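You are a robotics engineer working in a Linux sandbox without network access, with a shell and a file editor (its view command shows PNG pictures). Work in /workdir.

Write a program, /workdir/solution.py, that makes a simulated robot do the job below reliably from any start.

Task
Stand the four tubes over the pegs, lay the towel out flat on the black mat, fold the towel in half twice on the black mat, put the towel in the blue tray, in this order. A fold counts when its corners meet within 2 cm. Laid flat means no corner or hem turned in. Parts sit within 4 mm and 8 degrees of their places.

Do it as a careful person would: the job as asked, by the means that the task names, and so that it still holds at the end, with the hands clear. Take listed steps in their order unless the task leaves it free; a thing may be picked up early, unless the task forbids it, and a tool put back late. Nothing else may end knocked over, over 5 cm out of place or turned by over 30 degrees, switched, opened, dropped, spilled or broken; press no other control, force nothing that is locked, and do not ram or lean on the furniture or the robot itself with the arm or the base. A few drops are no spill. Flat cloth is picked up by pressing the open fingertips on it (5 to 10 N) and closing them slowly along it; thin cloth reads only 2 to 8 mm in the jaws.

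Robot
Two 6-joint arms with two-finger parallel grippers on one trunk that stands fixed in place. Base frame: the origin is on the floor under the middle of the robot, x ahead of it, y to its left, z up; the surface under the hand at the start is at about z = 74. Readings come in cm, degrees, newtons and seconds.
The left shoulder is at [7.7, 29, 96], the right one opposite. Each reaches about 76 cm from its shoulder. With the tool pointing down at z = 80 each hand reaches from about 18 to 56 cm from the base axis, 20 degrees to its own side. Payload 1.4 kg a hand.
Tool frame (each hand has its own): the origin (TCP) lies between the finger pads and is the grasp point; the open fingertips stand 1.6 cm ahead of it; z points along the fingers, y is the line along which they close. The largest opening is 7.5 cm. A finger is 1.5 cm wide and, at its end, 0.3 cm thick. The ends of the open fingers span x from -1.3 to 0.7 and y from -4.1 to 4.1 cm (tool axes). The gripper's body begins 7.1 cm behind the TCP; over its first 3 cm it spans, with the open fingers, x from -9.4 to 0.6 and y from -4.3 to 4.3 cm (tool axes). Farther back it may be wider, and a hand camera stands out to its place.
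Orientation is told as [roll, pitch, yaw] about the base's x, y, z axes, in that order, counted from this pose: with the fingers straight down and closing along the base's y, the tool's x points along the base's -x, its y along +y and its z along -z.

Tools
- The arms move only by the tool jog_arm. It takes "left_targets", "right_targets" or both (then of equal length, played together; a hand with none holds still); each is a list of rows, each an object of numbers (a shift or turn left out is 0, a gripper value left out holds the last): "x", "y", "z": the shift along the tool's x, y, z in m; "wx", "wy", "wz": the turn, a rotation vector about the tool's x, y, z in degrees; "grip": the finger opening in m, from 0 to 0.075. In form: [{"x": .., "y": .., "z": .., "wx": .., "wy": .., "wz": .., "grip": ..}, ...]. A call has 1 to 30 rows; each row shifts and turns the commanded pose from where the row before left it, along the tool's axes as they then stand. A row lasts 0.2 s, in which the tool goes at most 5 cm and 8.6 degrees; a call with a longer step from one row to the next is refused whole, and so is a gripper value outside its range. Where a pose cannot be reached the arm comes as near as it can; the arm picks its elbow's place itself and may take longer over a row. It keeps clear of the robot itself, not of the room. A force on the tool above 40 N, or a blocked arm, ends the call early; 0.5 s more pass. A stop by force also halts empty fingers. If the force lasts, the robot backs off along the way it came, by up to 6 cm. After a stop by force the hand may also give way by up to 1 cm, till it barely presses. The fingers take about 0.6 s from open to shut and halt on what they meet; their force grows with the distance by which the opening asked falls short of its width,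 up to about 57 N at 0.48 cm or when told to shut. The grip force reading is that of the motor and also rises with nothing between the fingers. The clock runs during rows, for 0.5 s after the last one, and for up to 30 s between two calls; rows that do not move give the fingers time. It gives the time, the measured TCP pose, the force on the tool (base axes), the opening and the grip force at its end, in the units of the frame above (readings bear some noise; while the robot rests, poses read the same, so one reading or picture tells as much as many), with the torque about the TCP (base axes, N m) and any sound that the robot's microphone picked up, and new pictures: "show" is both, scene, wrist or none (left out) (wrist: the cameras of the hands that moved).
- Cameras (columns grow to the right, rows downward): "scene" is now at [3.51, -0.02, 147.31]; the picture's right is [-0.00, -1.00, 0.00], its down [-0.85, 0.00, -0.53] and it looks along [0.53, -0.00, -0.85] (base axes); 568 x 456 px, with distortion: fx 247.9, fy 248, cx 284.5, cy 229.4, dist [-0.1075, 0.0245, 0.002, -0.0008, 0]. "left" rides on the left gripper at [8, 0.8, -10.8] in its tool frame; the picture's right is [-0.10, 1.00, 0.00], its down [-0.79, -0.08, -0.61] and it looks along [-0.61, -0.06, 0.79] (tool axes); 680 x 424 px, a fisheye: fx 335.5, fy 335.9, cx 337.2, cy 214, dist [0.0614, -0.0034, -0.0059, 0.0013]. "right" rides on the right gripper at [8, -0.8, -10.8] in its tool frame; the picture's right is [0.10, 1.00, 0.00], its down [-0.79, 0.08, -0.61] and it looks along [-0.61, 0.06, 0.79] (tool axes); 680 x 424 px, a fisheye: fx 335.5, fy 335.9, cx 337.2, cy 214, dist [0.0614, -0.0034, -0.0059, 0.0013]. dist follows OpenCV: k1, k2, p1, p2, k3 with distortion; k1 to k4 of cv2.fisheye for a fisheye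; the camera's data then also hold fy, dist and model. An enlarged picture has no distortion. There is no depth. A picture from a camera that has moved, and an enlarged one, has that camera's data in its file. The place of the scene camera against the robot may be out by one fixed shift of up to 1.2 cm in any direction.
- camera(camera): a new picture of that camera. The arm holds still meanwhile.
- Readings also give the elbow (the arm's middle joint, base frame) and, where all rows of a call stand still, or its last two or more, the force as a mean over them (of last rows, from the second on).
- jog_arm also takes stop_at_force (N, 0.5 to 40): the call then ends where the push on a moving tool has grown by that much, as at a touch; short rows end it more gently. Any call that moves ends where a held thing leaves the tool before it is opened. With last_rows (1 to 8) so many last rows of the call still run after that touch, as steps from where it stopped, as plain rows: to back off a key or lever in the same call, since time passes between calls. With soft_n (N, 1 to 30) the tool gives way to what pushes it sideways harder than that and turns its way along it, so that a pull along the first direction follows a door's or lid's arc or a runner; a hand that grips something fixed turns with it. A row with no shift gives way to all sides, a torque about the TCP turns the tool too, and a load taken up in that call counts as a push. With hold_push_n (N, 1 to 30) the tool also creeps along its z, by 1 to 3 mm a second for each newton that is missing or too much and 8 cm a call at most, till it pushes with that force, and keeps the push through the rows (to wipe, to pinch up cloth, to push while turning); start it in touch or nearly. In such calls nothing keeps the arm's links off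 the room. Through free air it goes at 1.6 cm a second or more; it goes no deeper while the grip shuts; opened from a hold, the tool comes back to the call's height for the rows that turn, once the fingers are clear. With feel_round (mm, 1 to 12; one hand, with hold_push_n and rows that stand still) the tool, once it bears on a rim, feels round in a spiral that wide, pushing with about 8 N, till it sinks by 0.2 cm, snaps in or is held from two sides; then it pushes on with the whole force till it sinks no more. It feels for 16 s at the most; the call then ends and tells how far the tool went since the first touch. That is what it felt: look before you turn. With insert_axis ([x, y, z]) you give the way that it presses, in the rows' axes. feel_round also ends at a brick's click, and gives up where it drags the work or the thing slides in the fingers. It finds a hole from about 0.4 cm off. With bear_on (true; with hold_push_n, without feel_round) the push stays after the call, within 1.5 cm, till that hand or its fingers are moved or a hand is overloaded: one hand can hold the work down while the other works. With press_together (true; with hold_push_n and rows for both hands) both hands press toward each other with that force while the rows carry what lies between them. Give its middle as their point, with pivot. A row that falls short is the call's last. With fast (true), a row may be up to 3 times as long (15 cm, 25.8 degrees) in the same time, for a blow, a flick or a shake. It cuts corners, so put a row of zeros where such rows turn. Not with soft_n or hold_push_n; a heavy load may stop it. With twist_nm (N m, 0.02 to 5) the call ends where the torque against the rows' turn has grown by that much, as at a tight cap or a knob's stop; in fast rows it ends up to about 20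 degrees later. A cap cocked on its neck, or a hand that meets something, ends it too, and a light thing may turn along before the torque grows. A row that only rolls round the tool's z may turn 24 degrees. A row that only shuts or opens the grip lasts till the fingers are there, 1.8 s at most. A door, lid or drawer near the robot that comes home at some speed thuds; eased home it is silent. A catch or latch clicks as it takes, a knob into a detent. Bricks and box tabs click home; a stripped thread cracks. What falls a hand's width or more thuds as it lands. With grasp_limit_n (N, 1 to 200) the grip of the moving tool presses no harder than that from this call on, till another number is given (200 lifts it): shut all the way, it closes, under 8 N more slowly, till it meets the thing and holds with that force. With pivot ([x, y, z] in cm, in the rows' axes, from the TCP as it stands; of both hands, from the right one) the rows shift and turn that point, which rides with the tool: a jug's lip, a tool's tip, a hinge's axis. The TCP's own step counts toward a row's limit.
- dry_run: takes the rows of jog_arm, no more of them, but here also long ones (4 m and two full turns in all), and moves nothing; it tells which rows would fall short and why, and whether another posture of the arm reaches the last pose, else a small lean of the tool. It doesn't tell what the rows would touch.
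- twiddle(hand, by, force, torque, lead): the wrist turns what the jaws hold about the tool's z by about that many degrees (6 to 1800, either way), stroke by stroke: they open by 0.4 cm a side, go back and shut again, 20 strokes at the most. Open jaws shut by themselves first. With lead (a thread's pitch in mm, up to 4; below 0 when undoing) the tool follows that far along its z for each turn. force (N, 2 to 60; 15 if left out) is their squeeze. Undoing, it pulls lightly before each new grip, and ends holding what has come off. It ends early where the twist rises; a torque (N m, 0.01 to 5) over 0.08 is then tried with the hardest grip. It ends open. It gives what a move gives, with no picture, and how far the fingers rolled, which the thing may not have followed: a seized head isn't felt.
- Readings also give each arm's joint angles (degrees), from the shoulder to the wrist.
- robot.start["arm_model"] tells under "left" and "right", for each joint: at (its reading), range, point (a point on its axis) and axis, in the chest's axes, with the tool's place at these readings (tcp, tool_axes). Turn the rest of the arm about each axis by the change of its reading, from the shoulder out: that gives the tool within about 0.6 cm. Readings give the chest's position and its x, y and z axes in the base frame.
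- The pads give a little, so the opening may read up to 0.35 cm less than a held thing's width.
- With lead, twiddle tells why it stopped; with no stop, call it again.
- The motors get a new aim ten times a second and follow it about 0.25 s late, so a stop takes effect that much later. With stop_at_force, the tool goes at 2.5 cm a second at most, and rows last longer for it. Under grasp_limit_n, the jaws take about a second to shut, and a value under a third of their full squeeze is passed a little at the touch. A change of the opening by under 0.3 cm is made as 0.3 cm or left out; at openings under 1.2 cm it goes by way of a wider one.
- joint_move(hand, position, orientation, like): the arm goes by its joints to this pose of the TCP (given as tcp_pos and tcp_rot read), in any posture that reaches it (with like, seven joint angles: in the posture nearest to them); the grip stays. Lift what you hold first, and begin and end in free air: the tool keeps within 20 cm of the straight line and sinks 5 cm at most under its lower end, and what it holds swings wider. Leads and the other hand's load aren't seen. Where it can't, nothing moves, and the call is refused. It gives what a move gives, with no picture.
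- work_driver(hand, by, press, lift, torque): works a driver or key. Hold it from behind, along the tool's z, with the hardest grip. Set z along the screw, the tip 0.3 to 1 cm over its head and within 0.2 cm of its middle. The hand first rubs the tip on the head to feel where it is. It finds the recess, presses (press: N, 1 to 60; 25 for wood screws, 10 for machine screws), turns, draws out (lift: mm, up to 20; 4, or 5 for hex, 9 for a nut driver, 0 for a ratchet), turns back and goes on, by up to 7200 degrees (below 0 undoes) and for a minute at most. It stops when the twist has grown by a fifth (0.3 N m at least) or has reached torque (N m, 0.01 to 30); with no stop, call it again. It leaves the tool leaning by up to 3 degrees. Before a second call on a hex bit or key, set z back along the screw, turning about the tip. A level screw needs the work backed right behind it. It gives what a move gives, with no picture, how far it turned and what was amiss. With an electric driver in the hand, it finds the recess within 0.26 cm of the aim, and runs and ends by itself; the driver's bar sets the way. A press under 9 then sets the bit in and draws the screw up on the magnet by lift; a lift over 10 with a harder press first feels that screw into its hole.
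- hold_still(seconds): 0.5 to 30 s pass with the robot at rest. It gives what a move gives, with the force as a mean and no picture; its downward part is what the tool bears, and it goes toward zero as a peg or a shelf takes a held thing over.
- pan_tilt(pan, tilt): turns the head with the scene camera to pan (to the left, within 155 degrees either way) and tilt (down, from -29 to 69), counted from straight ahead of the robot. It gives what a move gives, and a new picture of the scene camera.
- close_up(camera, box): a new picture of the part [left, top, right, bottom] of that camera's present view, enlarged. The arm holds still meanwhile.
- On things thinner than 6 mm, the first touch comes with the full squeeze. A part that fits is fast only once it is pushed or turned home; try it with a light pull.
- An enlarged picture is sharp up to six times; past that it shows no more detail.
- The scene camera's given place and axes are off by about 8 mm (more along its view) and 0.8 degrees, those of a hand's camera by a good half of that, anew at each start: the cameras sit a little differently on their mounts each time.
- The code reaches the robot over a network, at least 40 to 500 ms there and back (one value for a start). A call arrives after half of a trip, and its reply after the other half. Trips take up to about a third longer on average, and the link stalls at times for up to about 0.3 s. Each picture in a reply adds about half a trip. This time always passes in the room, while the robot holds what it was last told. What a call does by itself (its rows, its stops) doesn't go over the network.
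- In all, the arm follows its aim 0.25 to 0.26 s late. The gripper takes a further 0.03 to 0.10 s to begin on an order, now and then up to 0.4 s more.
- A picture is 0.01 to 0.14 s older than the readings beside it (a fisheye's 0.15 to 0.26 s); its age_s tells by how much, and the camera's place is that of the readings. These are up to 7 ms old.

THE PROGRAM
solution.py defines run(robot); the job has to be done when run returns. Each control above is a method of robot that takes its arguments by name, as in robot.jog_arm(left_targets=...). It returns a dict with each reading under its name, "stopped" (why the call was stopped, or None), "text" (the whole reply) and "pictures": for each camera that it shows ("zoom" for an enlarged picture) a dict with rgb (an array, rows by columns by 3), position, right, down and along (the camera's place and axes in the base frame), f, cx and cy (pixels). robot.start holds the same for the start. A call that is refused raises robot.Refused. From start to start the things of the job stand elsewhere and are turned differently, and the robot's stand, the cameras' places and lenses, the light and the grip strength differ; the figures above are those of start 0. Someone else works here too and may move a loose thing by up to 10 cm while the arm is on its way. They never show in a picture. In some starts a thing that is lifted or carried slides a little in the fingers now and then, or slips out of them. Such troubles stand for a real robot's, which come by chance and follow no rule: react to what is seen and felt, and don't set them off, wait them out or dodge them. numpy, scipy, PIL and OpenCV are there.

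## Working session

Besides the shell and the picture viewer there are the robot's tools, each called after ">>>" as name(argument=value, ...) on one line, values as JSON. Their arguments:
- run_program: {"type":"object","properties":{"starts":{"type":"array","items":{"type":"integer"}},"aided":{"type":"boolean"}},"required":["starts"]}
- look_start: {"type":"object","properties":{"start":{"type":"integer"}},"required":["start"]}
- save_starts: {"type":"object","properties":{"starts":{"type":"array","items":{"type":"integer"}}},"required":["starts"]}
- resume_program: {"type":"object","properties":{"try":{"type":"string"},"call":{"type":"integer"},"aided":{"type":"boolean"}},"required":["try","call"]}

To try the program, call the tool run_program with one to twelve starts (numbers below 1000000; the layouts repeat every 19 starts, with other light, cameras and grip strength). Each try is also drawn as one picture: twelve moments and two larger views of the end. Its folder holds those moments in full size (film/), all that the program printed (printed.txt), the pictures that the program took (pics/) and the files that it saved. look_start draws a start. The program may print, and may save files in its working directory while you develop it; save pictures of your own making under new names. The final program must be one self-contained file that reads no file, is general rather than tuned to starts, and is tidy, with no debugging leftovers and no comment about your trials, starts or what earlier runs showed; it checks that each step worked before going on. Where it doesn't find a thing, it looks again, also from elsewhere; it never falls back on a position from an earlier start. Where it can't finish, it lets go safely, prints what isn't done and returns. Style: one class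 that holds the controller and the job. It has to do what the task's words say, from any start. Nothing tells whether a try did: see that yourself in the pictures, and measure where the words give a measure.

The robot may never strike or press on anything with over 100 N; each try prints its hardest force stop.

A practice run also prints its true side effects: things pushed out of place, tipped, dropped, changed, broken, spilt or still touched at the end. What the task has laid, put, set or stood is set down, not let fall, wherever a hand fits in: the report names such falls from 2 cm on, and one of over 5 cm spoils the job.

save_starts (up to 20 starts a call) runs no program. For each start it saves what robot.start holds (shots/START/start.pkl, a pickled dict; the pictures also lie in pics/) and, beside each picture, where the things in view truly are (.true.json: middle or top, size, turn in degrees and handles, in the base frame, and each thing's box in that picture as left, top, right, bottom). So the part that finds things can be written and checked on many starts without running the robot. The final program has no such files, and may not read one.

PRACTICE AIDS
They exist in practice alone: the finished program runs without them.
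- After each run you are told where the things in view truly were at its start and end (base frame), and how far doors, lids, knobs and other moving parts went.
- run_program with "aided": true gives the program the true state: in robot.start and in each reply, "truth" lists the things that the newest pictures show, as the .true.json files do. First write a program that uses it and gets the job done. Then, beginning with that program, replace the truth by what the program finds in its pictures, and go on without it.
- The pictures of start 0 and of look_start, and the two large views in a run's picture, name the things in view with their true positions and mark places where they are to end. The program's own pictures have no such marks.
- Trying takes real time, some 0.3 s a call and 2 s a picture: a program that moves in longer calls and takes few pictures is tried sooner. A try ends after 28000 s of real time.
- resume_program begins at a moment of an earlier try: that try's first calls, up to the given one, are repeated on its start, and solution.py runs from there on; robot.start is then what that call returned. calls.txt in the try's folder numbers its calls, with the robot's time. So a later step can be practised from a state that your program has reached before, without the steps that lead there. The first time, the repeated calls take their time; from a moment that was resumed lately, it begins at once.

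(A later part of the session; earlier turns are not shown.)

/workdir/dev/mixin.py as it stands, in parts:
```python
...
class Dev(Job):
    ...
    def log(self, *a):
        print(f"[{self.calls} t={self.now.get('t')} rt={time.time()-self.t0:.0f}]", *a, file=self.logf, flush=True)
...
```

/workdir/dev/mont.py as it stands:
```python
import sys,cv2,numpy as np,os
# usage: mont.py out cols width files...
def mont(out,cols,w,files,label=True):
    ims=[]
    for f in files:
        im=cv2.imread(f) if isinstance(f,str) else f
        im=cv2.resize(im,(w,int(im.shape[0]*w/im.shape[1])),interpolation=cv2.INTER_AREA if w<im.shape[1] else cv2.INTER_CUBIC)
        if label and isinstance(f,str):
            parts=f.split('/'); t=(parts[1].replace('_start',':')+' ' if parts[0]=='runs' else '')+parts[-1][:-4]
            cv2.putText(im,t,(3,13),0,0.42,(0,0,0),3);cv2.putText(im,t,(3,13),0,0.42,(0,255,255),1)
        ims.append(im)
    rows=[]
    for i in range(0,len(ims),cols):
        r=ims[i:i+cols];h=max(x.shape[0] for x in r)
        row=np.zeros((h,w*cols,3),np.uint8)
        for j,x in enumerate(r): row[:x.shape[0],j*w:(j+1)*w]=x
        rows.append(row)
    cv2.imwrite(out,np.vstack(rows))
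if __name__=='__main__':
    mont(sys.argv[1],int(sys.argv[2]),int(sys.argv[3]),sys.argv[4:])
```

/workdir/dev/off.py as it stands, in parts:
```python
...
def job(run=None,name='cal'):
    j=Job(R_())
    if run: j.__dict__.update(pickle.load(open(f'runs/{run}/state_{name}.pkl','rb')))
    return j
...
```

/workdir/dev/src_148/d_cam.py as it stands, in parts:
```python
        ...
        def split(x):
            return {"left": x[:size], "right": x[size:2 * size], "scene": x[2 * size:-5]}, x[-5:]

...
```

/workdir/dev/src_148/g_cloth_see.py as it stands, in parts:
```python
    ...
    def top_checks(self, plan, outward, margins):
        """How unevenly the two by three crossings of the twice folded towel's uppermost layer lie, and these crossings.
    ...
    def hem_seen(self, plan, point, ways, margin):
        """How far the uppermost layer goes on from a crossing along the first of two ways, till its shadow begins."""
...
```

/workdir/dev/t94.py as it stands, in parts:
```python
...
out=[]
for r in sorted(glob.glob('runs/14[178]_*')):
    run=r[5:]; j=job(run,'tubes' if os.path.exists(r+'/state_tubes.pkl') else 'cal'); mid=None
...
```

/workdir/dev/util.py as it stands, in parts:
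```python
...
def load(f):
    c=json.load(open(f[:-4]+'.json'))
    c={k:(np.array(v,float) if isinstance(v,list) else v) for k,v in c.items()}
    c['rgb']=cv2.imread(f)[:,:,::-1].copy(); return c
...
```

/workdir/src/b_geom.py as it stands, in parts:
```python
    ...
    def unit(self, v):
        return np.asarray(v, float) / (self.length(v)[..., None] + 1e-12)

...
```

```bash
cd /workdir; cat dev/fake.py; grep -h -B3 "shot.*tray" runs/149_*/log.txt | grep PINCH | cut -c1-220; for r in runs/149_*; do echo ${r: -3}; grep -A1 -E "SLIDE fold2 gather" $r/log.txt | grep PINCH | sed -E 's/.*t=([0-9.]+).*PINCH (\w+).* at (\[[^]]*\]).* w ([0-9.]+).*/\1 \2 \3 w \4/' ; done
```

```text
from off import *
import inspect
class Fake(Job):
    def __init__(s,run,name):
        super().__init__(R_()); s.__dict__.update(pickle.load(open(f'runs/{run}/state_{name}.pkl','rb'))); s.rec=[]; s.W=33
    def joints(s,h): return s.goal[h]
    def call(s,*a,**k): return {}
    def mark(s,*a,**k): pass
    def holding(s,h): return h in s.tabs
    def follow(s,paths,grips=None,fast=False,forces=None):
        who='/'.join(f.function for f in inspect.stack()[1:5][::-1])
        for h,p in paths.items():
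            p=np.clip([s.goal[h],*p],JOINT_LOW+1,JOINT_HIGH-1); q=np.concatenate([np.linspace(a,b,8) for a,b in zip(p[:-1],p[1:])])
            s.rec.append((who,h,q)); s.goal[h]=s.sent[h]=p[-1]
    def send(s,*a,**k): pass
    def hang(s):
        top=np.array([52,s.home()[1],MAT_Z+TOWEL[0]+4]); width=np.clip(s.span()-3,17,27)
        s.carry({hand:[s.tip(hand)+14*UP,way[0]] for hand,way in s.abreast([top],width).items()},(0,20)); s.carry(s.abreast([top],s.W),20); return s.W
    def clear(s,h,q):
        pose=s.true_pose(h,q); skin=np.concatenate([s.carried(pose,HAND_SKIN),s.carried(pose,FINGER_SKIN)],-2); balls=s.balls(h,q)
        a=np.min([np.maximum(s.length(skin[...,:2]-[x,y])-r,skin[...,2]-top).min(-1) for x,y,r,top in s.obstacles],0)
        b=np.min([(np.hypot(np.maximum(s.length(balls[...,:2]-[x,y])-r,0),np.maximum(balls[...,2]-top,0))-BALL_SIZES)[...,3:].min(-1) for x,y,r,top in s.obstacles],0)
        return a,b
    def report(s,lim=6):
        for who,h,q in s.rec:
            if h!='right': continue
            a,b=s.clear(h,q); i=a.argmin(); p,F=s.true_pose(h,q[i])
            if min(a.min(),b.min())<lim: print(f'  {who:50s} skin {a.min():.1f} arm {b.min():.1f} at',p,'z',F[:,2],'x',F[:,0],i/len(q))
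if __name__=='__main__':
  for no,n,W in ((146,246,24.2),(149,244,25.2)):
    j=Fake(f'141_start{no}','tubes'); j.W=W; j.P={}
    for h in HANDS: j.goal[h]=j.sent[h]=j.joints_for(h,j.parked(h))
    v=view(f'runs/141_start{no}/v/{n:04d}_scene_z.png'); middle, half = j.mat[:2] + [3, 0], j.mat[3:] + [6, 2.5]
    plan=j.towel_plan(v,middle,half,MAT_Z+0.3); plan['corners']=j.corners(plan)
    print(no,np.array(j.obstacles).round(1).tolist())
    holds=j.pair(plan,1.3,0); print({h:(x['tip'],x['frame'][:,2]) for h,x in holds.items()})
    j.pinch(holds); j.lift(holds); j.lay(j.hang()-0.3); j.report(12)
[442 t=718.5 rt=1694] PINCH True room 6.8 at [36.77  2.45 74.75] left tip [36.68  2.01 76.27] err [ 0.04  0.12 -0.07] z [ 0.   -0.42 -0.91] x [-1.   -0.01  0.  ] F [-0.8  0.8 -4.2] w 0.19 g 54.8
[919 t=1567.2 rt=3453] PINCH True room 6.8 at [38.18  2.06 74.75] left tip [38.78  0.68 76.59] err [-0.15  0.15 -0.25] z [-0.01 -0.41 -0.91] x [-1.    0.01  0.01] F [-2.   0.5 -4.3] w 0.3 g 54.2
[714 t=1135.2 rt=2637] PINCH True room 7.6 at [37.22  1.46 74.74] left tip [36.66  0.68 76.14] err [-0.19  0.27 -0.23] z [-0.01 -0.32 -0.95] x [-1.    0.01  0.  ] F [-1.   0.7 -4.3] w 0.23 g 15.0
[575 t=1003.2 rt=2241] PINCH True room 6.8 at [38.39 -0.72 74.75] left tip [38.24 -1.93 76.88] err [ 0.02  0.11 -0.07] z [-0.01 -0.42 -0.91] x [-1.   -0.    0.01] F [-3.1  0.4 -4.4] w 0.35 g 14.0
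[880 t=1531.5 rt=3238] PINCH True room 6.8 at [37.8  -0.3  74.75] left tip [38.19 -1.29 76.91] err [ 0.07  0.09 -0.32] z [-0.02 -0.42 -0.91] x [-1.    0.03  0.01] F [-1.2  0.6 -4.1] w 0.32 g 16.1
[568 t=918.0 rt=1973] PINCH True room 6.8 at [36.34 -5.15 74.75] left tip [37.26 -6.29 77.46] err [ 0.12  0.37 -0.2 ] z [-0.01 -0.41 -0.91] x [-1.  0.  0.] F [-0.9 -0.2 -4.5] w 0.17 g 56.3
[1264 t=2115.7 rt=4132] PINCH True room 6.8 at [36.55 -6.14 74.75] left tip [37.   -7.65 76.97] err [ 0.05  0.28 -0.25] z [-0.   -0.42 -0.91] x [-1.   -0.01  0.01] F [-0.4 -0.2 -4.1] w 0.31 g 13.5
[560 t=1090.5 rt=2536] PINCH True room 6.8 at [36.46  2.38 74.75] left tip [36.65  1.8  76.75] err [-0.    0.29  0.06] z [ 0.01 -0.42 -0.91] x [-1.   -0.02  0.  ] F [-1.3  0.4 -3.7] w 0.16 g 59.0
[873 t=1667.1 rt=3653] PINCH True room 6.8 at [37.75  2.18 74.75] left tip [38.21  0.95 77.55] err [-0.    0.05 -0.07] z [-0.01 -0.42 -0.91] x [-1.    0.01  0.01] F [ 1.4 -0.5 -4.4] w 0.16 g 59.0
[755 t=1200.0 rt=3012] PINCH True room 6.8 at [36.88  1.96 74.75] left tip [37.33  0.46 76.57] err [ 0.02  0.05 -0.09] z [-0.03 -0.42 -0.91] x [-1.    0.06  0.  ] F [ 0.1  0.2 -5. ] w 0.09 g 0.0
[1244 t=1974.2 rt=4613] PINCH True room 6.8 at [38.81  3.01 74.75] left tip [39.1   2.15 76.65] err [-0.09  0.2  -0.16] z [-0.03 -0.42 -0.91] x [-1.    0.07  0.  ] F [-1.2  0.7 -3.5] w 0.39 g 17.0
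[470 t=818.6 rt=1861] PINCH True room 7.6 at [38.23 -0.11 74.74] left tip [38.52 -0.83 76.72] err [ 0.03  0.15 -0.04] z [ 0.   -0.32 -0.95] x [-1. -0. -0.] F [ 0.9 -0.7 -3. ] w 0.19 g 52.7
[558 t=912.4 rt=2104] PINCH True room 5.7 at [34.76  2.48 74.75] left tip [35.12  1.78 76.91] err [ 0.35  0.23 -0.03] z [ 0.01 -0.42 -0.91] x [-1.   -0.02  0.  ] F [ 1.4 -0.8 -4.1] w 0.25 g 11.6
[985 t=1644.2 rt=3438] PINCH True room 6.1 at [35.09  2.46 74.75] left tip [34.82  1.99 76.78] err [-0.18  0.19  0.05] z [-0.01 -0.42 -0.91] x [-1.    0.    0.01] F [-0.6  0.  -4.3] w 0.28 g 9.1
[895 t=1370.6 rt=2839] PINCH True room 6.8 at [38.98 -1.03 74.75] left tip [39.48 -2.29 76.46] err [ 0.03 -0.07 -0.34] z [-0.   -0.41 -0.91] x [-1.  0.  0.] F [ 3.1 -1.  -4.1] w 0.29 g 58.8
[505 t=857.7 rt=1895] PINCH True room 6.8 at [37.45  2.95 74.75] left tip [37.99  0.81 77.3 ] err [-0.1   0.17 -0.05] z [ 0.   -0.41 -0.91] x [-1.   -0.01  0.  ] F [-0.1 -0.1 -5. ] w 0.22 g 56.7
[1036 t=2123.8 rt=4365] PINCH True room 6.8 at [38.52 -0.74 74.75] left tip [38.68 -1.1  76.49] err [-0.03  0.28 -0.39] z [-0.01 -0.42 -0.91] x [-1.    0.01  0.  ] F [ 0.1 -0.7 -5.6] w 0.27 g 10.1
180
1423 True [35.07 19.02 74.36] w 0.66
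1694 True [36.77  2.45 74.75] w 0.19
3255 True [36.72 18.41 74.36] w 0.86
3453 True [38.18  2.06 74.75] w 0.3
181
2455 True [35.78 18.28 74.36] w 0.33
2597 False [37.23  2.1  74.75] w 0.0
2637 True [37.22  1.46 74.74] w 0.23
182
2039 True [36.77 15.45 74.36] w 0.94
2241 True [38.39 -0.72 74.75] w 0.35
3101 True [36.76 15.77 74.36] w 0.94
3238 True [37.8  -0.3  74.75] w 0.32
4303 True [34.   15.8  74.36] w 0.9
183
1783 True [34.89 11.13 74.36] w 0.88
1973 True [36.34 -5.15 74.75] w 0.17
2657 True [35.47 11.26 74.36] w 0.37
4003 True [34.8  11.04 74.36] w 0.34
4132 True [36.55 -6.14 74.75] w 0.31
184
2288 True [34.65 18.62 74.36] w 0.28
2536 True [36.46  2.38 74.75] w 0.16
3437 True [36.26 18.05 74.36] w 0.32
3653 True [37.75  2.18 74.75] w 0.16
185
2891 True [36.17 17.94 74.36] w 0.66
3012 True [36.88  1.96 74.75] w 0.09
4472 True [38.23 19.23 74.36] w 0.93
4613 True [38.81  3.01 74.75] w 0.39
186
1641 True [36.59 16.23 74.36] w 0.32
1805 False [38.23  0.24 74.75] w 0.0
1861 True [38.23 -0.11 74.74] w 0.19
187
1904 True [32.89 18.1  74.36] w 0.31
2104 True [34.76  2.48 74.75] w 0.25
3265 True [33.57 18.36 74.36] w 0.87
3438 True [35.09  2.46 74.75] w 0.28
188
1938 True [35.78 15.64 74.36] w 0.39
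2718 True [37.35 15.34 74.36] w 0.41
2839 True [38.98 -1.03 74.75] w 0.29
3533 True [37.39 15.54 74.36] w 0.52
189
1710 True [35.62 19.29 74.36] w 0.65
1895 True [37.45  2.95 74.75] w 0.22
3028 True [36.26 18.24 74.36] w 0.29
190
3171 True [35.71 15.83 74.36] w 0.3
4218 True [37.15 15.19 74.36] w 0.75
4365 True [38.52 -0.74 74.75] w 0.27
191
1868 True [35.32 10.5  74.36] w 0.76
```

```bash
cd /workdir/dev; time python3 t98.py '149*' 2>&1 | cut -c1-230 | awk '{print}' | grep -E "limit|other arm|r[2-9][0-9]\|sh|no match" | head -70
```

```text
180 0660 W 31 [] |ha 7.8|ha 8.0|la 12.0|la 7.9|la 8.7|le 8.7 z5.9 r24|sh 11.1|sh 11.1
180 0703 W 31 [] |ha 15.3|ha 21.5|la 24.7|la 21.5 z2.2 r26|la 21.5 z2.2 r11|le 21.4 z2.0 r17|sh 10.4 z5.1 r41|sh 10.4
180 1073 W 27 [] |ha 5.5|ha 5.6|la 9.1|la 4.1|la 4.2 z5.3 r26|le 5.9 z4.2 r24|sh 5.7|sh 5.7
180 1124 W 30 [] |ha 7.9|ha 12.8|la 18.0|la 14.4 z3.0 r16|la 14.9 z2.8 r8|le 14.9 z1.8 r17|sh 9.4 z5.6 r39|sh 9.4
181 0372 W 30 [] |ha 9.8 z5.6 r90|ha 17.6|la 22.3|la 14.7 z4.6 r54|la 15.7 z2.5 r16|le 17.2 z2.4 r17|sh 11.5 z5.8 r39|sh 11.5
181 0400 W 23 [] |ha 5.0|ha 11.4|la 13.6|la 10.4 z2.2 r40|la 9.1 z2.2 r21|le 7.3 z2.4 r27|sh 4.9|sh 4.9
181 0422 W 32 [] |ha 6.6|ha 12.9|la 17.0|la 16.2 z2.7 r19|la 14.2 z2.7 r15|le 14.2 z2.0 r17|sh 12.4 z5.7 r38|sh 12.4
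181 0485 W 31 [] |ha 15.6|ha 19.7|la 23.2|la 18.2 z1.9 r27|la 20.1 z1.9 r11|le 19.9 z2.1 r24|sh 11.7|sh 11.7
181 0818 W 32 [] |ha 2.2|ha 5.4|la 10.0|la 4.3 z5.0 r21|la 7.2 z4.3 r4|le 7.2 z2.4 r17|sh 8.1 z5.5 r33|sh 14.2
181 0895 W 31 [] |ha 2.2|ha 8.8|la 20.1|la 14.5 z2.3 r24|la 15.0 z2.2 r9|le 14.9 z1.8 r17|sh 11.0 z4.9 r42|sh 11.0
149_start181 v/0988_scene_z no match []
181 1017 W 37 [] |ha 3.2|ha 3.3|la 14.1|la 12.3|la 13.1|le 11.5 z4.4 r21|sh 15.7|sh 17.4
181 1067 W 18 [] |ha 7.2 z3.1 r68|ha 10.7|la 9.1|la 2.3 z1.7 r47|la 2.3 z2.1 r23|le 2.8 z1.5 r24|sh 3.6 z4.6 r7|sh 3.6
181 1141 W 32 [] |ha 15.7|ha 20.2|la 24.3|la 20.5 z2.5 r26|la 20.7 z2.0 r7|le 20.7 z2.0 r17|sh 11.7 z5.1 r41|sh 11.7
182 0256 W 37 [] |ha 11.7|ha 13.1|la 22.3|la 15.0|la 15.4 z2.0 r24|le 19.3 z2.0 r21|sh 17.9 z5.1 r41|sh 17.9
182 0349 W 32 [] |ha 16.6|ha 17.1|la 21.4|la 19.6 z4.7 r14|la 19.8 z3.7 r8|le 19.9 z3.6 r24|sh 11.9|sh 11.9
182 0619 W 35 [] |ha 2.6|ha 2.8|la 13.0|la 12.6|la 12.4|le 11.8 z5.4 r24|sh 12.1|sh 16.0
182 0926 W 26 [] |ha 8.3|ha 18.3|la 19.4|la 17.1|la 16.7 z2.5 r15|le 14.2 z2.5 r17|sh 12.9 z4.5 r43|sh 12.9
182 0975 W 31 [] |ha 2.5|ha 6.4|la 10.1|la 4.7|la 7.0|le 6.6 z5.4 r21|sh 10.7|sh 12.7
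182 1025 W 32 [] |ha 7.8|ha 7.8|la 11.9|la 11.0 z5.8 r14|la 10.0 z4.4 r12|le 9.0 z3.0 r21|sh 9.3|sh 11.8
183 0190 W 16 [] |ha 2.1|ha 5.9|la 4.0|la 3.1 z5.9 r43|la 3.3 z2.5 r16|le 3.3 z2.5 r17|sh 1.9 z4.5 r26|sh 1.9
183 0210 W 25 [] |ha 0.7 z3.9 r136|ha 10.9|la 12.9|la 11.2 z2.0 r40|la 9.1 z2.0 r17|le 9.1 z3.3 r24|sh 4.2|sh 4.2
183 0236 W 25 [] |ha 3.0|ha 3.7|la 7.6|la 4.9|la 2.8 z3.3 r12|le 2.8 z2.2 r21|sh 5.0 z5.3 r44|sh 5.0
149_start183 v/0339_scene_z no match []
183 0876 W 14 [] |ha 1.2 z5.0 r75|ha 6.3|la 6.3|la 2.8 z2.2 r74|la 2.1 z2.2 r20|le 1.9 z1.5 r17|sh 2.1 z4.6 r21|sh 3.2
183 0926 W 25 [] |ha 5.4 z3.3 r89|ha 12.7|la 13.9|la 12.6 z2.6 r60|la 12.6 z2.4 r18|le 11.5 z2.0 r17|sh 6.3 z5.1 r41|sh 6.3
184 0326 W 23 [] |ha 3.3|ha 3.8|la 6.6|la 2.1|la 2.1 z3.2 r33|le 3.1 z2.1 r12|sh 3.5 z5.2 r39|sh 3.5
184 0349 W 30 [] |ha 8.7|ha 16.1|la 16.6|la 11.1 z5.1 r72|la 11.8 z3.0 r17|le 13.2 z1.9 r17|sh 9.8 z5.0 r43|sh 9.8
184 0623 W 35 [] |ha 8.2|ha 12.1|la 22.6|la 19.5 z2.0 r16|la 20.1 z2.0 r10|le 19.0 z2.1 r21|sh 14.8 z5.4 r41|sh 14.8
185 0365 W 28 [] |ha 3.9|ha 4.9|la 11.1|la 10.3 z3.1 r14|la 11.2 z2.9 r8|le 11.1 z2.6 r17|sh 7.8 z5.7 r39|sh 7.8
185 0477 W 33 [] |ha 12.1|ha 13.6|la 17.0|la 16.5 z2.3 r14|la 17.2 z2.2 r9|le 17.1 z2.2 r24|sh 13.4|sh 13.4
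185 0545 W 32 [] |ha 13.4|ha 17.8|la 22.1|la 17.9 z3.6 r15|la 18.0 z2.7 r7|le 18.0 z1.7 r17|sh 10.8 z5.5 r39|sh 10.8
185 0592 W 31 [] |ha 10.2|ha 15.2|la 18.7|la 15.9 z3.8 r13|la 16.8 z2.7 r7|le 16.8 z1.7 r17|sh 10.2 z5.4 r40|sh 10.2
185 0849 W 31 [] |ha 11.4|ha 13.6|la 17.0|la 14.8 z3.0 r44|la 14.1 z3.1 r9|le 12.8 z2.2 r12|sh 10.8 z5.3 r41|sh 10.8
185 1017 W 33 [] |ha 14.4|ha 18.3|la 23.0|la 20.6 z2.2 r26|la 20.3 z2.2 r11|le 20.1 z2.0 r24|sh 12.7|sh 12.7
185 1063 W 32 [] |ha 14.4|ha 18.5|la 20.3|la 20.2 z2.5 r19|la 18.5 z2.5 r15|le 18.5 z2.0 r17|sh 10.8 z5.8 r38|sh 10.8
186 0258 W 37 [] |ha 4.8|ha 4.8|la 15.1|la 11.6|la 12.8 z5.9 r10|le 12.9 z5.8 r21|sh 15.2|sh 17.0
186 0560 W 22 [] |ha 0.4 z3.9 r57|ha 3.2|la 6.9|la 2.9|la 2.9 z3.6 r10|le 3.3 z2.6 r24|sh 4.7|sh 4.7
186 0614 W 30 [] |ha 1.6|ha 9.4|la 14.2|la 13.2 z2.6 r43|la 14.1 z2.6 r9|le 14.1 z1.6 r12|sh 10.7 z4.6 r44|sh 10.7
186 0710 W 30 [] |ha 13.3|ha 13.3|la 14.1|la 13.5|la 14.4 z5.6 r10|le 14.5 z4.6 r21|sh 10.5|sh 10.5
186 0782 W 31 [] |ha 13.0|ha 13.0|la 16.8|la 14.1|la 15.0 z5.4 r10|le 15.1 z5.2 r24|sh 11.3|sh 11.3
186 0827 W 31 [] |ha 12.6|ha 12.6|la 16.8|la 16.0 z4.9 r13|la 16.7 z3.0 r10|le 16.8 z3.0 r24|sh 11.3|sh 11.3
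186 1037 W 31 [] |ha 18.6|ha 22.4|la 26.3|la 24.6 z2.7 r30|la 22.3 z2.5 r15|le 22.3 z2.5 r12|sh 11.9 z5.8 r39|sh 11.9
187 0201 W 24 [] |ha 7.5|ha 15.2|la 18.9|la 16.2 z5.6 r52|la 13.4 z2.5 r16|le 12.9 z2.5 r0|sh 9.4 z4.5 r43|sh 9.4
187 0229 W 22 [] |ha 4.0 z5.1 r69|ha 9.1|la 11.7|la 1.9|la 0.8 z5.2 r51|le 2.0 z4.1 r24|sh 3.6|sh 3.6
187 0317 W 24 [] |ha 2.7 z3.9 r102|ha 14.2|la 18.6|la 15.8 z5.6 r52|la 13.0 z2.5 r16|le 11.5 z2.2 r0|sh 9.0 z4.5 r43|sh 9.0
187 0339 W 32 [] |ha 8.8 z5.0 r70|ha 11.1|la 17.8|la 13.2 z3.1 r55|la 15.0 z1.8 r14|le 15.1 z1.8 r24|sh 12.2 z4.6 r43|sh 12.2
187 0632 W 21 [] |ha 2.2 z5.0 r177|ha 9.0|la 12.0|la 2.1|la 2.0 z2.2 r48|le 2.2 z2.2 r12|sh 3.4 z4.2 r23|sh 3.4
187 0681 W 31 [] |ha 12.5|ha 18.1|la 21.4|la 13.4 z2.5 r44|la 12.7 z2.5 r17|le 10.5 z1.7 r24|sh 11.4 z5.7 r38|sh 11.4
187 0725 W 32 ['passed its limit'] |ha 11.5|ha 18.5|la 22.6|la 15.6 z1.9 r27|la 15.3 z1.9 r21|le 15.3 z2.7 r17|sh 11.4|sh 11.4
187 0809 W 31 [] |ha 11.2|ha 18.2|la 21.9|la 14.7 z2.2 r26|la 15.1 z1.7 r14|le 13.2 z1.7 r24|sh 11.0 z5.6 r39|sh 11.0
187 1175 W 24 [] |ha 2.3|ha 2.7|la 6.0|la 3.1|la 3.4 z4.9 r10|le 3.7 z3.8 r24|sh 5.2|sh 5.2
149_start188 v/0224_scene_z no match []
188 0248 W 31 ['passed its limit'] |ha 9.5|ha 15.5|la 21.0|la 20.6 z2.6 r8|la 20.7 z2.4 r8|le 20.7 z2.4 r12|sh 10.3 z5.8 r39|sh 10.3
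188 0496 W 31 [] |ha 14.6|ha 17.0|la 20.6|la 20.2 z2.3 r9|la 20.4 z2.2 r9|le 20.4 z2.2 r12|sh 10.7 z5.5 r40|sh 10.7
188 0656 W 17 [] |ha 1.8 z5.0 r84|ha 10.9|la 10.3|la 3.0 z3.1 r122|la 2.4 z2.6 r14|le 2.4 z1.6 r12|sh 1.9 z4.6 r23|sh 1.9
188 0679 W 22 [] |ha 4.2 z5.4 r77|ha 9.0|la 11.4|la 9.7 z2.0 r40|la 8.5 z2.0 r23|le 8.5 z2.1 r24|sh 3.5 z5.6 r39|sh 3.5
188 0726 W 31 [] |ha 16.6|ha 21.2|la 24.3|la 22.4 z1.9 r24|la 21.6 z1.9 r11|le 19.9 z2.3 r12|sh 10.5 z4.3 r46|sh 10.5
188 0944 W 33 [] |ha 2.1|ha 12.1|la 27.4|la 27.1 z5.0 r28|la 27.1 z2.8 r13|le 26.9 z1.8 r17|sh 17.9 z5.5 r49|sh 17.9
188 1001 W 31 [] |ha 4.4 z3.9 r50|ha 5.2|la 12.7|la 10.1 z2.1 r21|la 10.7 z2.0 r9|le 10.7 z2.0 r12|sh 11.0 z5.3 r41|sh 11.0
189 0271 W 33 [] |ha 5.6|ha 5.7|la 15.2|la 12.0|la 11.1|le 11.1 z5.8 r24|sh 13.2|sh 13.2
189 0594 W 19 [] |ha 2.4 z3.9 r47|ha 4.1|la 6.0|la 3.5 z2.6 r37|la 3.5 z2.2 r14|le 2.7 z2.2 r17|sh 2.2 z5.6 r31|sh 2.2
189 0620 W 21 [] |ha 2.5|ha 3.9|la 8.2|la 2.8 z5.3 r42|la 3.2 z2.7 r14|le 3.5 z1.6 r17|sh 3.9 z4.7 r33|sh 3.9
189 0645 W 32 ['passed its limit'] |ha 2.2|ha 5.5|la 9.9|la 6.4|la 5.9|le 5.9 z5.7 r24|sh 6.4|sh 12.9
189 0676 W 31 [] |ha 11.0|ha 16.4|la 19.9|la 15.3 z2.0 r16|la 13.7 z2.0 r14|le 13.7 z3.9 r24|sh 11.4|sh 11.4
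189 0873 W 13 [] |ha 1.2 z5.0 r78|ha 5.9|la 3.9|la 2.2 z2.4 r58|la 1.9 z2.2 r12|le 1.9 z2.1 r24|sh 2.2 z4.2 r28|sh 2.2
189 0893 W 29 [] |ha 7.3|ha 14.2|la 24.2|la 23.2 z5.5 r34|la 23.8 z3.3 r13|le 24.1 z2.0 r17|sh 12.3 z5.1 r56|sh 12.3
189 0920 W 32 [] |ha 10.5|ha 14.3|la 19.1|la 15.9 z4.2 r12|la 16.7 z3.0 r11|le 17.0 z3.0 r24|sh 12.3|sh 12.3
189 0963 W 31 [] |ha 12.0|ha 17.2|la 20.5|la 15.4 z1.9 r24|la 13.2 z1.9 r12|le 12.9 z2.3 r21|sh 12.4 z5.4 r40|sh 12.4
189 1007 W 32 [] |ha 12.3|ha 17.6|la 19.7|la 16.6 z2.0 r12|la 15.5 z2.0 r14|le 15.5 z3.6 r24|sh 12.0|sh 12.0
real	5m42.809s
user	9m57.210s
sys	0m21.482s
```

```bash
cd /workdir; cat > dev/t100.py <<'E'
import glob,re,itertools,numpy as np
rows=[]
for r in sorted(glob.glob('/workdir/runs/14[1789]_*')):
    L=open(r+'/log.txt').read().split('\n')
    for i,l in enumerate(L[:-1]):
        if ' PINCH ' in l and ' left tip' in l and ' PINCH ' in L[i+1] and ' right tip' in L[i+1] and 'gather' not in L[i-1]:
            a,b=[np.array(re.search(r'at \[(.*?)\]',p).group(1).split(),float) for p in (l,L[i+1])]
            room=float(re.search(r'room ([-\d.]+)',L[i+1]).group(1))
            nxt=list(itertools.takewhile(lambda x:' BENCH' not in x,L[i:i+14])); s=' '.join(nxt)
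            ev=sorted(set(re.findall(r'other arm|passed its limit|was blocked',s)))
            pre=[x for x in L[:i] if ' corners ' in x][-1].split()[4]; post=[x for x in L[i:i+20] if ' corners ' in x]
            d=b-a; rows.append((d[1]/np.linalg.norm(d),np.linalg.norm(d),a,b,room,ev,'hung' in s,pre,post[0].split()[4] if post else '',r[-12:]))
rows.sort(key=lambda r:-r[0])
print(len(rows))
for r in rows:
    if r[0]>-0.6 or r[5]: print('%.2f %4.1f'%r[:2],r[2][:2].round(0),r[3][:2].round(0),*r[4:])
E
python3 dev/t100.py
```

```text
705
0.25 23.6 [ 35. -20.] [ 58. -14.] 1.9 [] True 539 865 149_start183
0.24 14.9 [46. 18.] [31. 21.] 1.1 [] False 183 169 149_start187
0.20 23.8 [ 31. -20.] [ 54. -15.] 1.9 [] True 684 796 149_start191
0.00 18.6 [51. 21.] [32. 21.] 1.6 ['other arm'] False 205 183 149_start187
-0.17 37.3 [28.  3.] [65. -3.] 1.9 [] True 821 424 149_start190
-0.17 16.9 [47. -1.] [31. -4.] 3.1 [] True 327 211 147_start162
-0.18 20.5 [29. -1.] [49. -5.] 1.9 [] True 349 376 141_start153
-0.19 15.1 [50. 13.] [36. 10.] 1.6 [] True 170 491 141_start144
-0.20 27.3 [56.  8.] [29.  2.] 3.1 [] True 736 829 149_start186
-0.21 31.5 [58.  5.] [27. -2.] 1.7 [] True 617 614 148_start178
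-0.22 26.5 [29.  1.] [55. -5.] 3.4 [] True 491 505 141_start144
-0.23 31.3 [58. 13.] [28.  6.] 2.5 [] True 805 849 148_start178
-0.25 13.6 [54. 15.] [41. 12.] 0.5 [] False 232 207 149_start185
-0.25 29.7 [57.  4.] [29. -3.] 2.1 [] True 742 856 148_start172
-0.26 12.9 [54. 15.] [41. 12.] 1.9 ['other arm', 'was blocked'] False 207 198 149_start185
-0.29 28.7 [56.  9.] [29.  0.] 1.7 [] True 524 853 147_start157
-0.31 30.5 [59.  9.] [30. -1.] 1.9 [] True 639 858 147_start160
-0.32 30.8 [57. 16.] [28.  6.] 1.8 [] True 792 842 147_start162
-0.36 28.0 [54.  7.] [28. -3.] 2.6 [] True 684 856 141_start153
-0.36 19.1 [ 51. -10.] [ 33. -16.] 2.2 [] True 530 710 149_start190
-0.37 24.4 [27.  4.] [50. -5.] 2.2 [] True 361 454 148_start174
-0.37 30.1 [56. 14.] [28.  3.] 1.9 [] True 845 842 149_start190
-0.38 21.5 [53. -9.] [ 33. -17.] 3.8 [] True 571 764 141_start145
-0.38 30.7 [55. 11.] [26. -1.] 2.1 [] True 848 835 141_start153
-0.38 22.2 [ 53. -10.] [ 33. -18.] 2.3 [] True 160 507 149_start187
-0.38 28.7 [55. 13.] [29.  2.] 3.2 [] True 676 868 148_start179
-0.39 21.7 [29. -5.] [ 49. -13.] 3.0 [] True 247 554 149_start191
-0.39 30.7 [52. 11.] [24. -1.] 1.6 [] True 796 857 149_start191
-0.40 32.4 [29.  3.] [ 59. -10.] 4.4 [] False 519 487 149_start182
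-0.40 23.9 [26.  6.] [47. -4.] 5.8 [] True 378 354 148_start176
-0.40 22.6 [29. -4.] [ 49. -14.] 2.4 [] False 255 247 149_start191
-0.40 28.9 [52. 13.] [26.  1.] 1.5 [] True 782 875 148_start176
-0.41 32.2 [57. 17.] [28.  4.] 2.3 [] True 847 860 148_start179
-0.41 20.9 [46. -3.] [ 27. -12.] 1.2 [] True 485 827 149_start187
-0.42 30.5 [55. 15.] [28.  3.] 2.3 [] True 771 784 149_start182
-0.42 31.7 [57. 13.] [28. -1.] 2.2 [] True 859 855 149_start183
-0.42 23.3 [33. 18.] [54.  8.] 1.9 [] True 587 805 148_start178
-0.42 31.2 [56. 23.] [27.  9.] 3.2 ['passed its limit'] True 854 878 141_start149
-0.43 30.1 [56. 20.] [29.  7.] 1.7 ['passed its limit'] True 793 856 149_start189
-0.43 29.2 [55. 15.] [29.  2.] 2.6 [] True 839 808 141_start150
-0.43 20.6 [46. -0.] [27. -9.] 1.9 [] True 379 506 148_start168
-0.44 23.0 [ 51. -10.] [ 31. -20.] 3.3 [] True 623 849 149_start183
-0.44 30.7 [57. 22.] [30.  8.] 2.5 [] True 850 845 141_start146
-0.44 30.7 [56. 16.] [28.  3.] 2.3 [] True 846 798 148_start171
-0.44 22.7 [51. -3.] [ 30. -13.] 2.2 [] True 508 854 141_start149
-0.45 31.4 [56. 22.] [28.  8.] 2.2 [] True 846 848 149_start181
-0.45 30.8 [56. 13.] [29. -1.] 2.1 [] True 849 851 149_start183
-0.45 28.7 [55. 15.] [29.  2.] 2.0 [] True 823 824 147_start156
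-0.46 30.9 [56. 12.] [29. -3.] 2.8 [] True 764 847 141_start145
-0.46 32.5 [26.  9.] [55. -6.] 3.2 [] True 492 449 147_start162
-0.46 31.1 [57. 15.] [29.  1.] 3.4 [] True 864 812 148_start177
-0.46 17.5 [57. 11.] [41.  3.] 2.5 [] True 183 232 141_start153
-0.46 19.3 [54. 12.] [36.  3.] 3.4 [] True 235 410 147_start167
-0.46 28.5 [54. 22.] [29.  9.] 2.0 [] True 791 847 148_start170
-0.47 31.1 [56. 21.] [28.  6.] 2.5 [] True 827 849 149_start187
-0.47 30.0 [55. 23.] [28.  9.] 3.0 [] True 841 857 148_start178
-0.47 29.1 [54. 17.] [29.  4.] 1.9 [] True 823 786 149_start188
-0.48 29.7 [55. 14.] [29.  0.] 2.2 [] True 826 789 141_start155
-0.49 22.2 [30. 15.] [50.  4.] 4.0 [] True 379 545 149_start187
-0.49 32.3 [30.  6.] [ 58. -10.] 4.4 [] True 487 369 149_start182
-0.50 30.0 [55. 18.] [29.  3.] 3.2 [] True 652 853 148_start168
-0.50 27.1 [30. 14.] [53.  1.] 4.4 [] True 507 785 149_start187
-0.52 22.7 [31. 21.] [50.  9.] 2.5 [] True 419 723 149_start181
-0.53 19.5 [39. 18.] [55.  7.] 1.9 [] True 186 403 148_start173
-0.54 27.5 [53. 21.] [30.  6.] 2.8 [] True 705 830 148_start168
-0.54 29.5 [30. 17.] [55.  1.] 4.4 [] True 596 268 149_start181
-0.54 21.4 [51. -3.] [ 33. -14.] 2.1 ['other arm', 'was blocked'] True 514 522 148_start175
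-0.56 29.8 [54. 17.] [29. -0.] 4.4 [] True 802 725 148_start175
-0.56 19.5 [47.  0.] [ 31. -11.] 2.0 [] True 335 826 141_start155
-0.57 19.4 [54.  5.] [38. -6.] 2.6 [] True 270 630 148_start178
-0.57 22.1 [57. 19.] [39.  7.] 2.7 [] True 302 583 149_start181
-0.57 31.0 [54. 16.] [29. -2.] 3.8 [] True 815 777 148_start175
-0.58 18.6 [54. 17.] [39.  6.] 2.0 [] False 193 236 147_start167
-0.58 28.1 [31. 18.] [54.  2.] 4.4 [] True 664 556 149_start181
-0.58 18.6 [47.  9.] [32. -2.] 2.1 [] True 308 343 148_start168
-0.59 26.6 [27. 12.] [49. -4.] 2.6 [] True 433 346 147_start160
-0.59 22.1 [53. -2.] [ 35. -16.] 4.1 [] True 412 823 149_start188
-0.59 26.3 [28. 13.] [49. -3.] 4.7 [] True 310 399 149_start180
-0.72 26.9 [33. 17.] [52. -3.] 1.9 ['other arm'] True 426 703 147_start163
-0.76 20.7 [44. 18.] [58.  3.] 1.9 ['other arm'] True 261 242 141_start148
-0.79 26.8 [31. 18.] [47. -3.] 3.4 ['other arm'] True 434 814 141_start144
-0.81 26.8 [47.  3.] [ 31. -18.] 2.6 ['other arm', 'was blocked'] True 452 677 148_start179
-0.89 27.3 [52.  8.] [ 40. -17.] 8.7 ['passed its limit'] True 619 735 147_start160
-0.95 27.9 [38. 14.] [ 29. -12.] 2.2 ['passed its limit'] False 395 311 149_start188
-0.96 30.7 [36. 16.] [ 46. -13.] 7.6 ['other arm', 'passed its limit'] True 319 434 141_start144
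-0.96 28.8 [30. 10.] [ 38. -18.] 7.8 ['passed its limit'] True 270 439 149_start191
-0.98 20.0 [56. 25.] [52.  6.] 4.4 ['passed its limit'] True 239 232 141_start147
-0.98 20.3 [48. 25.] [52.  5.] 4.4 ['other arm', 'was blocked'] True 232 201 141_start147
-0.99 26.3 [55. 10.] [ 52. -16.] 6.4 ['passed its limit'] False 627 624 147_start167
-0.99 30.7 [53. 17.] [ 56. -14.] 2.1 ['passed its limit'] True 813 830 141_start155
-1.00 27.2 [50. 12.] [ 48. -15.] 3.2 ['was blocked'] False 311 244 149_start188
-1.00 27.5 [29. 17.] [ 31. -10.] 4.5 ['other arm', 'was blocked'] True 730 729 148_start170
-1.00 29.4 [52. 15.] [ 53. -14.] 4.2 ['passed its limit'] True 823 850 141_start144
-1.00 30.7 [56. 15.] [ 54. -16.] 2.3 ['passed its limit'] False 848 837 149_start189
-1.00 27.7 [56. 10.] [ 55. -18.] 2.6 ['passed its limit'] True 728 838 149_start188
-1.00 31.1 [55. 16.] [ 54. -15.] 2.4 ['passed its limit'] True 830 829 141_start155
-1.00 31.8 [53. 18.] [ 52. -14.] 2.8 ['passed its limit'] True 827 860 149_start187
-1.00 31.2 [57. 17.] [ 56. -14.] 3.1 ['passed its limit'] True 845 862 141_start147
-1.00 31.0 [56. 16.] [ 57. -15.] 2.9 ['passed its limit'] True 838 800 148_start175
-1.00 31.6 [54. 18.] [ 55. -14.] 3.4 ['passed its limit'] True 854 845 141_start147
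-1.00 31.6 [54. 19.] [ 54. -12.] 2.5 ['passed its limit'] True 878 865 141_start149
-1.00 25.8 [46. 19.] [45. -7.] 2.5 ['passed its limit'] True 320 498 141_start151
-1.00 31.0 [56. 17.] [ 56. -14.] 4.4 ['passed its limit'] True 849 786 148_start173
```

```bash
cd /workdir; sed -i 's/14\[178\]_/14[1789]_/' dev/t94.py; cd dev; time python3 t94.py; cat > t101.py <<'E'
from off import *
j=job(); f=lambda v:'('+','.join(f'{x:4.1f}' for x in v)+')'
def pxy(L): return np.linalg.norm(L[:,None,:2]-L[:,:2],axis=2).max()
rows=[]
for d in pickle.load(open('/tmp/packs.pkl','rb')):
    plan,L,o,m=d['plan'],d['L'],d['outward'],d['m']; u,checks=j.top_checks(plan,o,m)
    if checks is None or u>1.6: continue
    ways = j.unit(j.unit(checks[0, 0] - [checks[1, 0], checks[0, 1]]) + 0.3 * o)
    t=m[0]-j.hem_seen(plan,checks[0,0],ways,m[0]); tip=checks[0,0]+(m+[-0.05,0.25])@ways
    e=(tip-L[3])@o.T
    if t>0.3 or e[0]>0.9: rows.append((t,d['name'],d['tag'],f'short {e[0]:.1f} side {e[1]:.1f} m {m[0]:.1f} u {u:.2f} true {pxy(L):.1f} z4 {L[3,2]-L[0,2]:.1f}'))
for r in sorted(rows): print('%.1f'%r[0],*r[1:])
E
python3 t101.py
```

```text
175
0.0 148:168:1202 fold2 short 2.6 side 0.1 m 2.5 u 0.50 true 2.5 z4 0.3
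0.3 149:187:1010 tray short -0.2 side -0.4 m 2.3 u 0.57 true 2.3 z4 1.4
0.3 149:187:1024 tray short -0.2 side -0.4 m 2.3 u 0.57 true 2.2 z4 1.3
0.3 147:165:0654 fold2 short 0.4 side -0.5 m 3.3 u 0.88 true 2.0 z4 1.3
0.3 148:170:0726 fold2 short 0.2 side -0.1 m 3.3 u 0.53 true 1.5 z4 1.4
0.3 148:177:0499 tray short -0.0 side 0.0 m 2.4 u 0.60 true 1.0 z4 1.6
0.3 149:188:1165 fold2 short 0.0 side 1.0 m 3.3 u 0.91 true 1.9 z4 1.9
0.3 149:181:0683 fold2 short 0.3 side 0.1 m 3.2 u 0.43 true 0.9 z4 1.4
0.4 148:171:0789 tray short -0.1 side -0.2 m 2.4 u 0.50 true 1.0 z4 1.1
0.4 147:162:0546 fold2 short 0.2 side -0.1 m 3.2 u 0.64 true 1.6 z4 0.6
0.4 148:170:0740 fold2 short 0.3 side 0.0 m 3.3 u 0.34 true 1.7 z4 1.5
0.4 148:170:0758 fold2 short 0.2 side 0.0 m 3.3 u 0.42 true 1.7 z4 1.5
0.4 148:170:0776 fold2 short 0.2 side 0.0 m 3.3 u 0.45 true 1.7 z4 1.5
0.4 148:175:0878 fold2 short 0.0 side -0.1 m 3.1 u 0.46 true 1.5 z4 1.1
0.4 149:188:1191 fold2 short 0.3 side -0.4 m 3.3 u 0.97 true 2.3 z4 1.4
0.4 149:190:1046 tray short 0.7 side -0.2 m 3.2 u 0.58 true 1.5 z4 1.9
0.4 147:160:0443 tray short 0.2 side -0.6 m 2.5 u 1.24 true 5.1 z4 -0.2
0.4 149:190:1024 fold2 short 0.7 side 0.3 m 3.2 u 0.35 true 1.2 z4 2.1
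0.5 149:187:1037 tray short -0.2 side -0.4 m 2.3 u 0.51 true 2.1 z4 1.2
0.5 141:146:0789 fold2 short 1.1 side -0.4 m 3.3 u 0.66 true 2.1 z4 0.8
0.6 148:171:0769 fold2 short -0.1 side 0.2 m 2.4 u 0.29 true 1.0 z4 1.1
0.8 148:173:0702 tray short 1.8 side 1.0 m 2.1 u 1.51 true 1.9 z4 0.4
0.8 148:173:0997 fold2 short -0.1 side 0.1 m 2.1 u 0.87 true 3.1 z4 0.3
0.9 148:173:1025 fold2 short -0.2 side 0.5 m 2.1 u 0.80 true 3.0 z4 0.4
0.9 148:173:1011 fold2 short -0.1 side 0.4 m 2.1 u 0.79 true 3.1 z4 0.4
0.9 148:179:0550 fold2 short 2.2 side 0.1 m 2.3 u 0.71 true 2.5 z4 0.2
1.0 148:173:0682 fold2 short 1.8 side 0.2 m 2.1 u 0.55 true 1.9 z4 0.4
1.0 148:179:0563 fold2 short 2.3 side -0.0 m 2.3 u 0.80 true 2.2 z4 0.4
1.0 149:189:0478 fold2 short 2.3 side -0.0 m 2.3 u 0.66 true 2.1 z4 0.5
1.0 149:189:0493 fold2 short 2.3 side 0.1 m 2.3 u 0.80 true 1.3 z4 0.6
1.1 148:178:1034 fold2 short 2.1 side 0.0 m 2.2 u 0.63 true 1.9 z4 0.3
1.1 149:189:0514 tray short 2.4 side -0.8 m 2.3 u 1.01 true 1.5 z4 0.5
1.1 149:189:0528 tray short 2.3 side -0.8 m 2.3 u 0.97 true 1.6 z4 0.5
1.1 149:189:0541 tray short 2.3 side -0.7 m 2.3 u 0.95 true 1.5 z4 0.5
1.1 141:151:0695 fold2 short 1.4 side 0.2 m 2.2 u 0.66 true 1.3 z4 0.7
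1.1 141:146:0538 fold2 short 2.3 side -0.5 m 3.2 u 0.66 true 2.3 z4 0.8
1.1 147:159:0519 tray short 2.3 side -0.2 m 2.4 u 0.72 true 2.1 z4 0.7
1.1 148:172:0447 fold2 short 1.7 side -0.1 m 2.3 u 0.95 true 2.6 z4 0.3
1.2 148:178:0436 fold2 short 2.5 side 0.0 m 2.5 u 0.78 true 3.2 z4 0.5
1.2 148:178:1061 fold2 short 1.9 side -0.1 m 2.2 u 0.92 true 2.0 z4 0.5
1.2 148:172:0461 fold2 short 2.0 side -0.1 m 2.3 u 0.95 true 2.3 z4 0.8
1.2 147:159:0476 fold2 short 2.3 side -0.2 m 2.4 u 0.68 true 2.2 z4 0.8
1.2 148:168:1229 fold2 short 2.5 side -0.1 m 2.5 u 0.87 true 1.8 z4 0.6
1.2 148:178:0449 fold2 short 2.5 side 0.1 m 2.5 u 0.70 true 2.9 z4 0.6
1.2 148:178:0462 fold2 short 2.6 side 0.1 m 2.5 u 0.81 true 3.0 z4 0.7
1.3 148:178:1048 fold2 short 1.9 side 0.1 m 2.2 u 0.68 true 1.7 z4 0.5
1.3 149:183:0872 fold2 short 1.7 side -0.0 m 2.3 u 1.11 true 3.6 z4 0.7
1.3 149:191:0508 fold2 short 1.9 side 0.2 m 2.3 u 0.94 true 2.3 z4 0.8
1.3 148:168:1215 fold2 short 2.6 side 0.3 m 2.5 u 0.42 true 2.7 z4 0.4
1.3 148:168:1242 fold2 short 2.4 side 0.0 m 2.5 u 0.91 true 2.0 z4 0.8
1.4 149:183:0843 fold2 short 0.7 side 0.5 m 2.3 u 0.49 true 1.4 z4 0.8
1.4 149:183:0858 fold2 short 1.3 side 0.4 m 2.3 u 0.85 true 2.8 z4 0.6
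1.5 148:178:1074 fold2 short 1.6 side 0.2 m 2.2 u 0.76 true 2.0 z4 0.6
1.5 149:191:0494 fold2 short 1.5 side 0.5 m 2.3 u 0.57 true 1.9 z4 0.7
real	0m12.220s
user	0m9.451s
sys	0m2.998s
```

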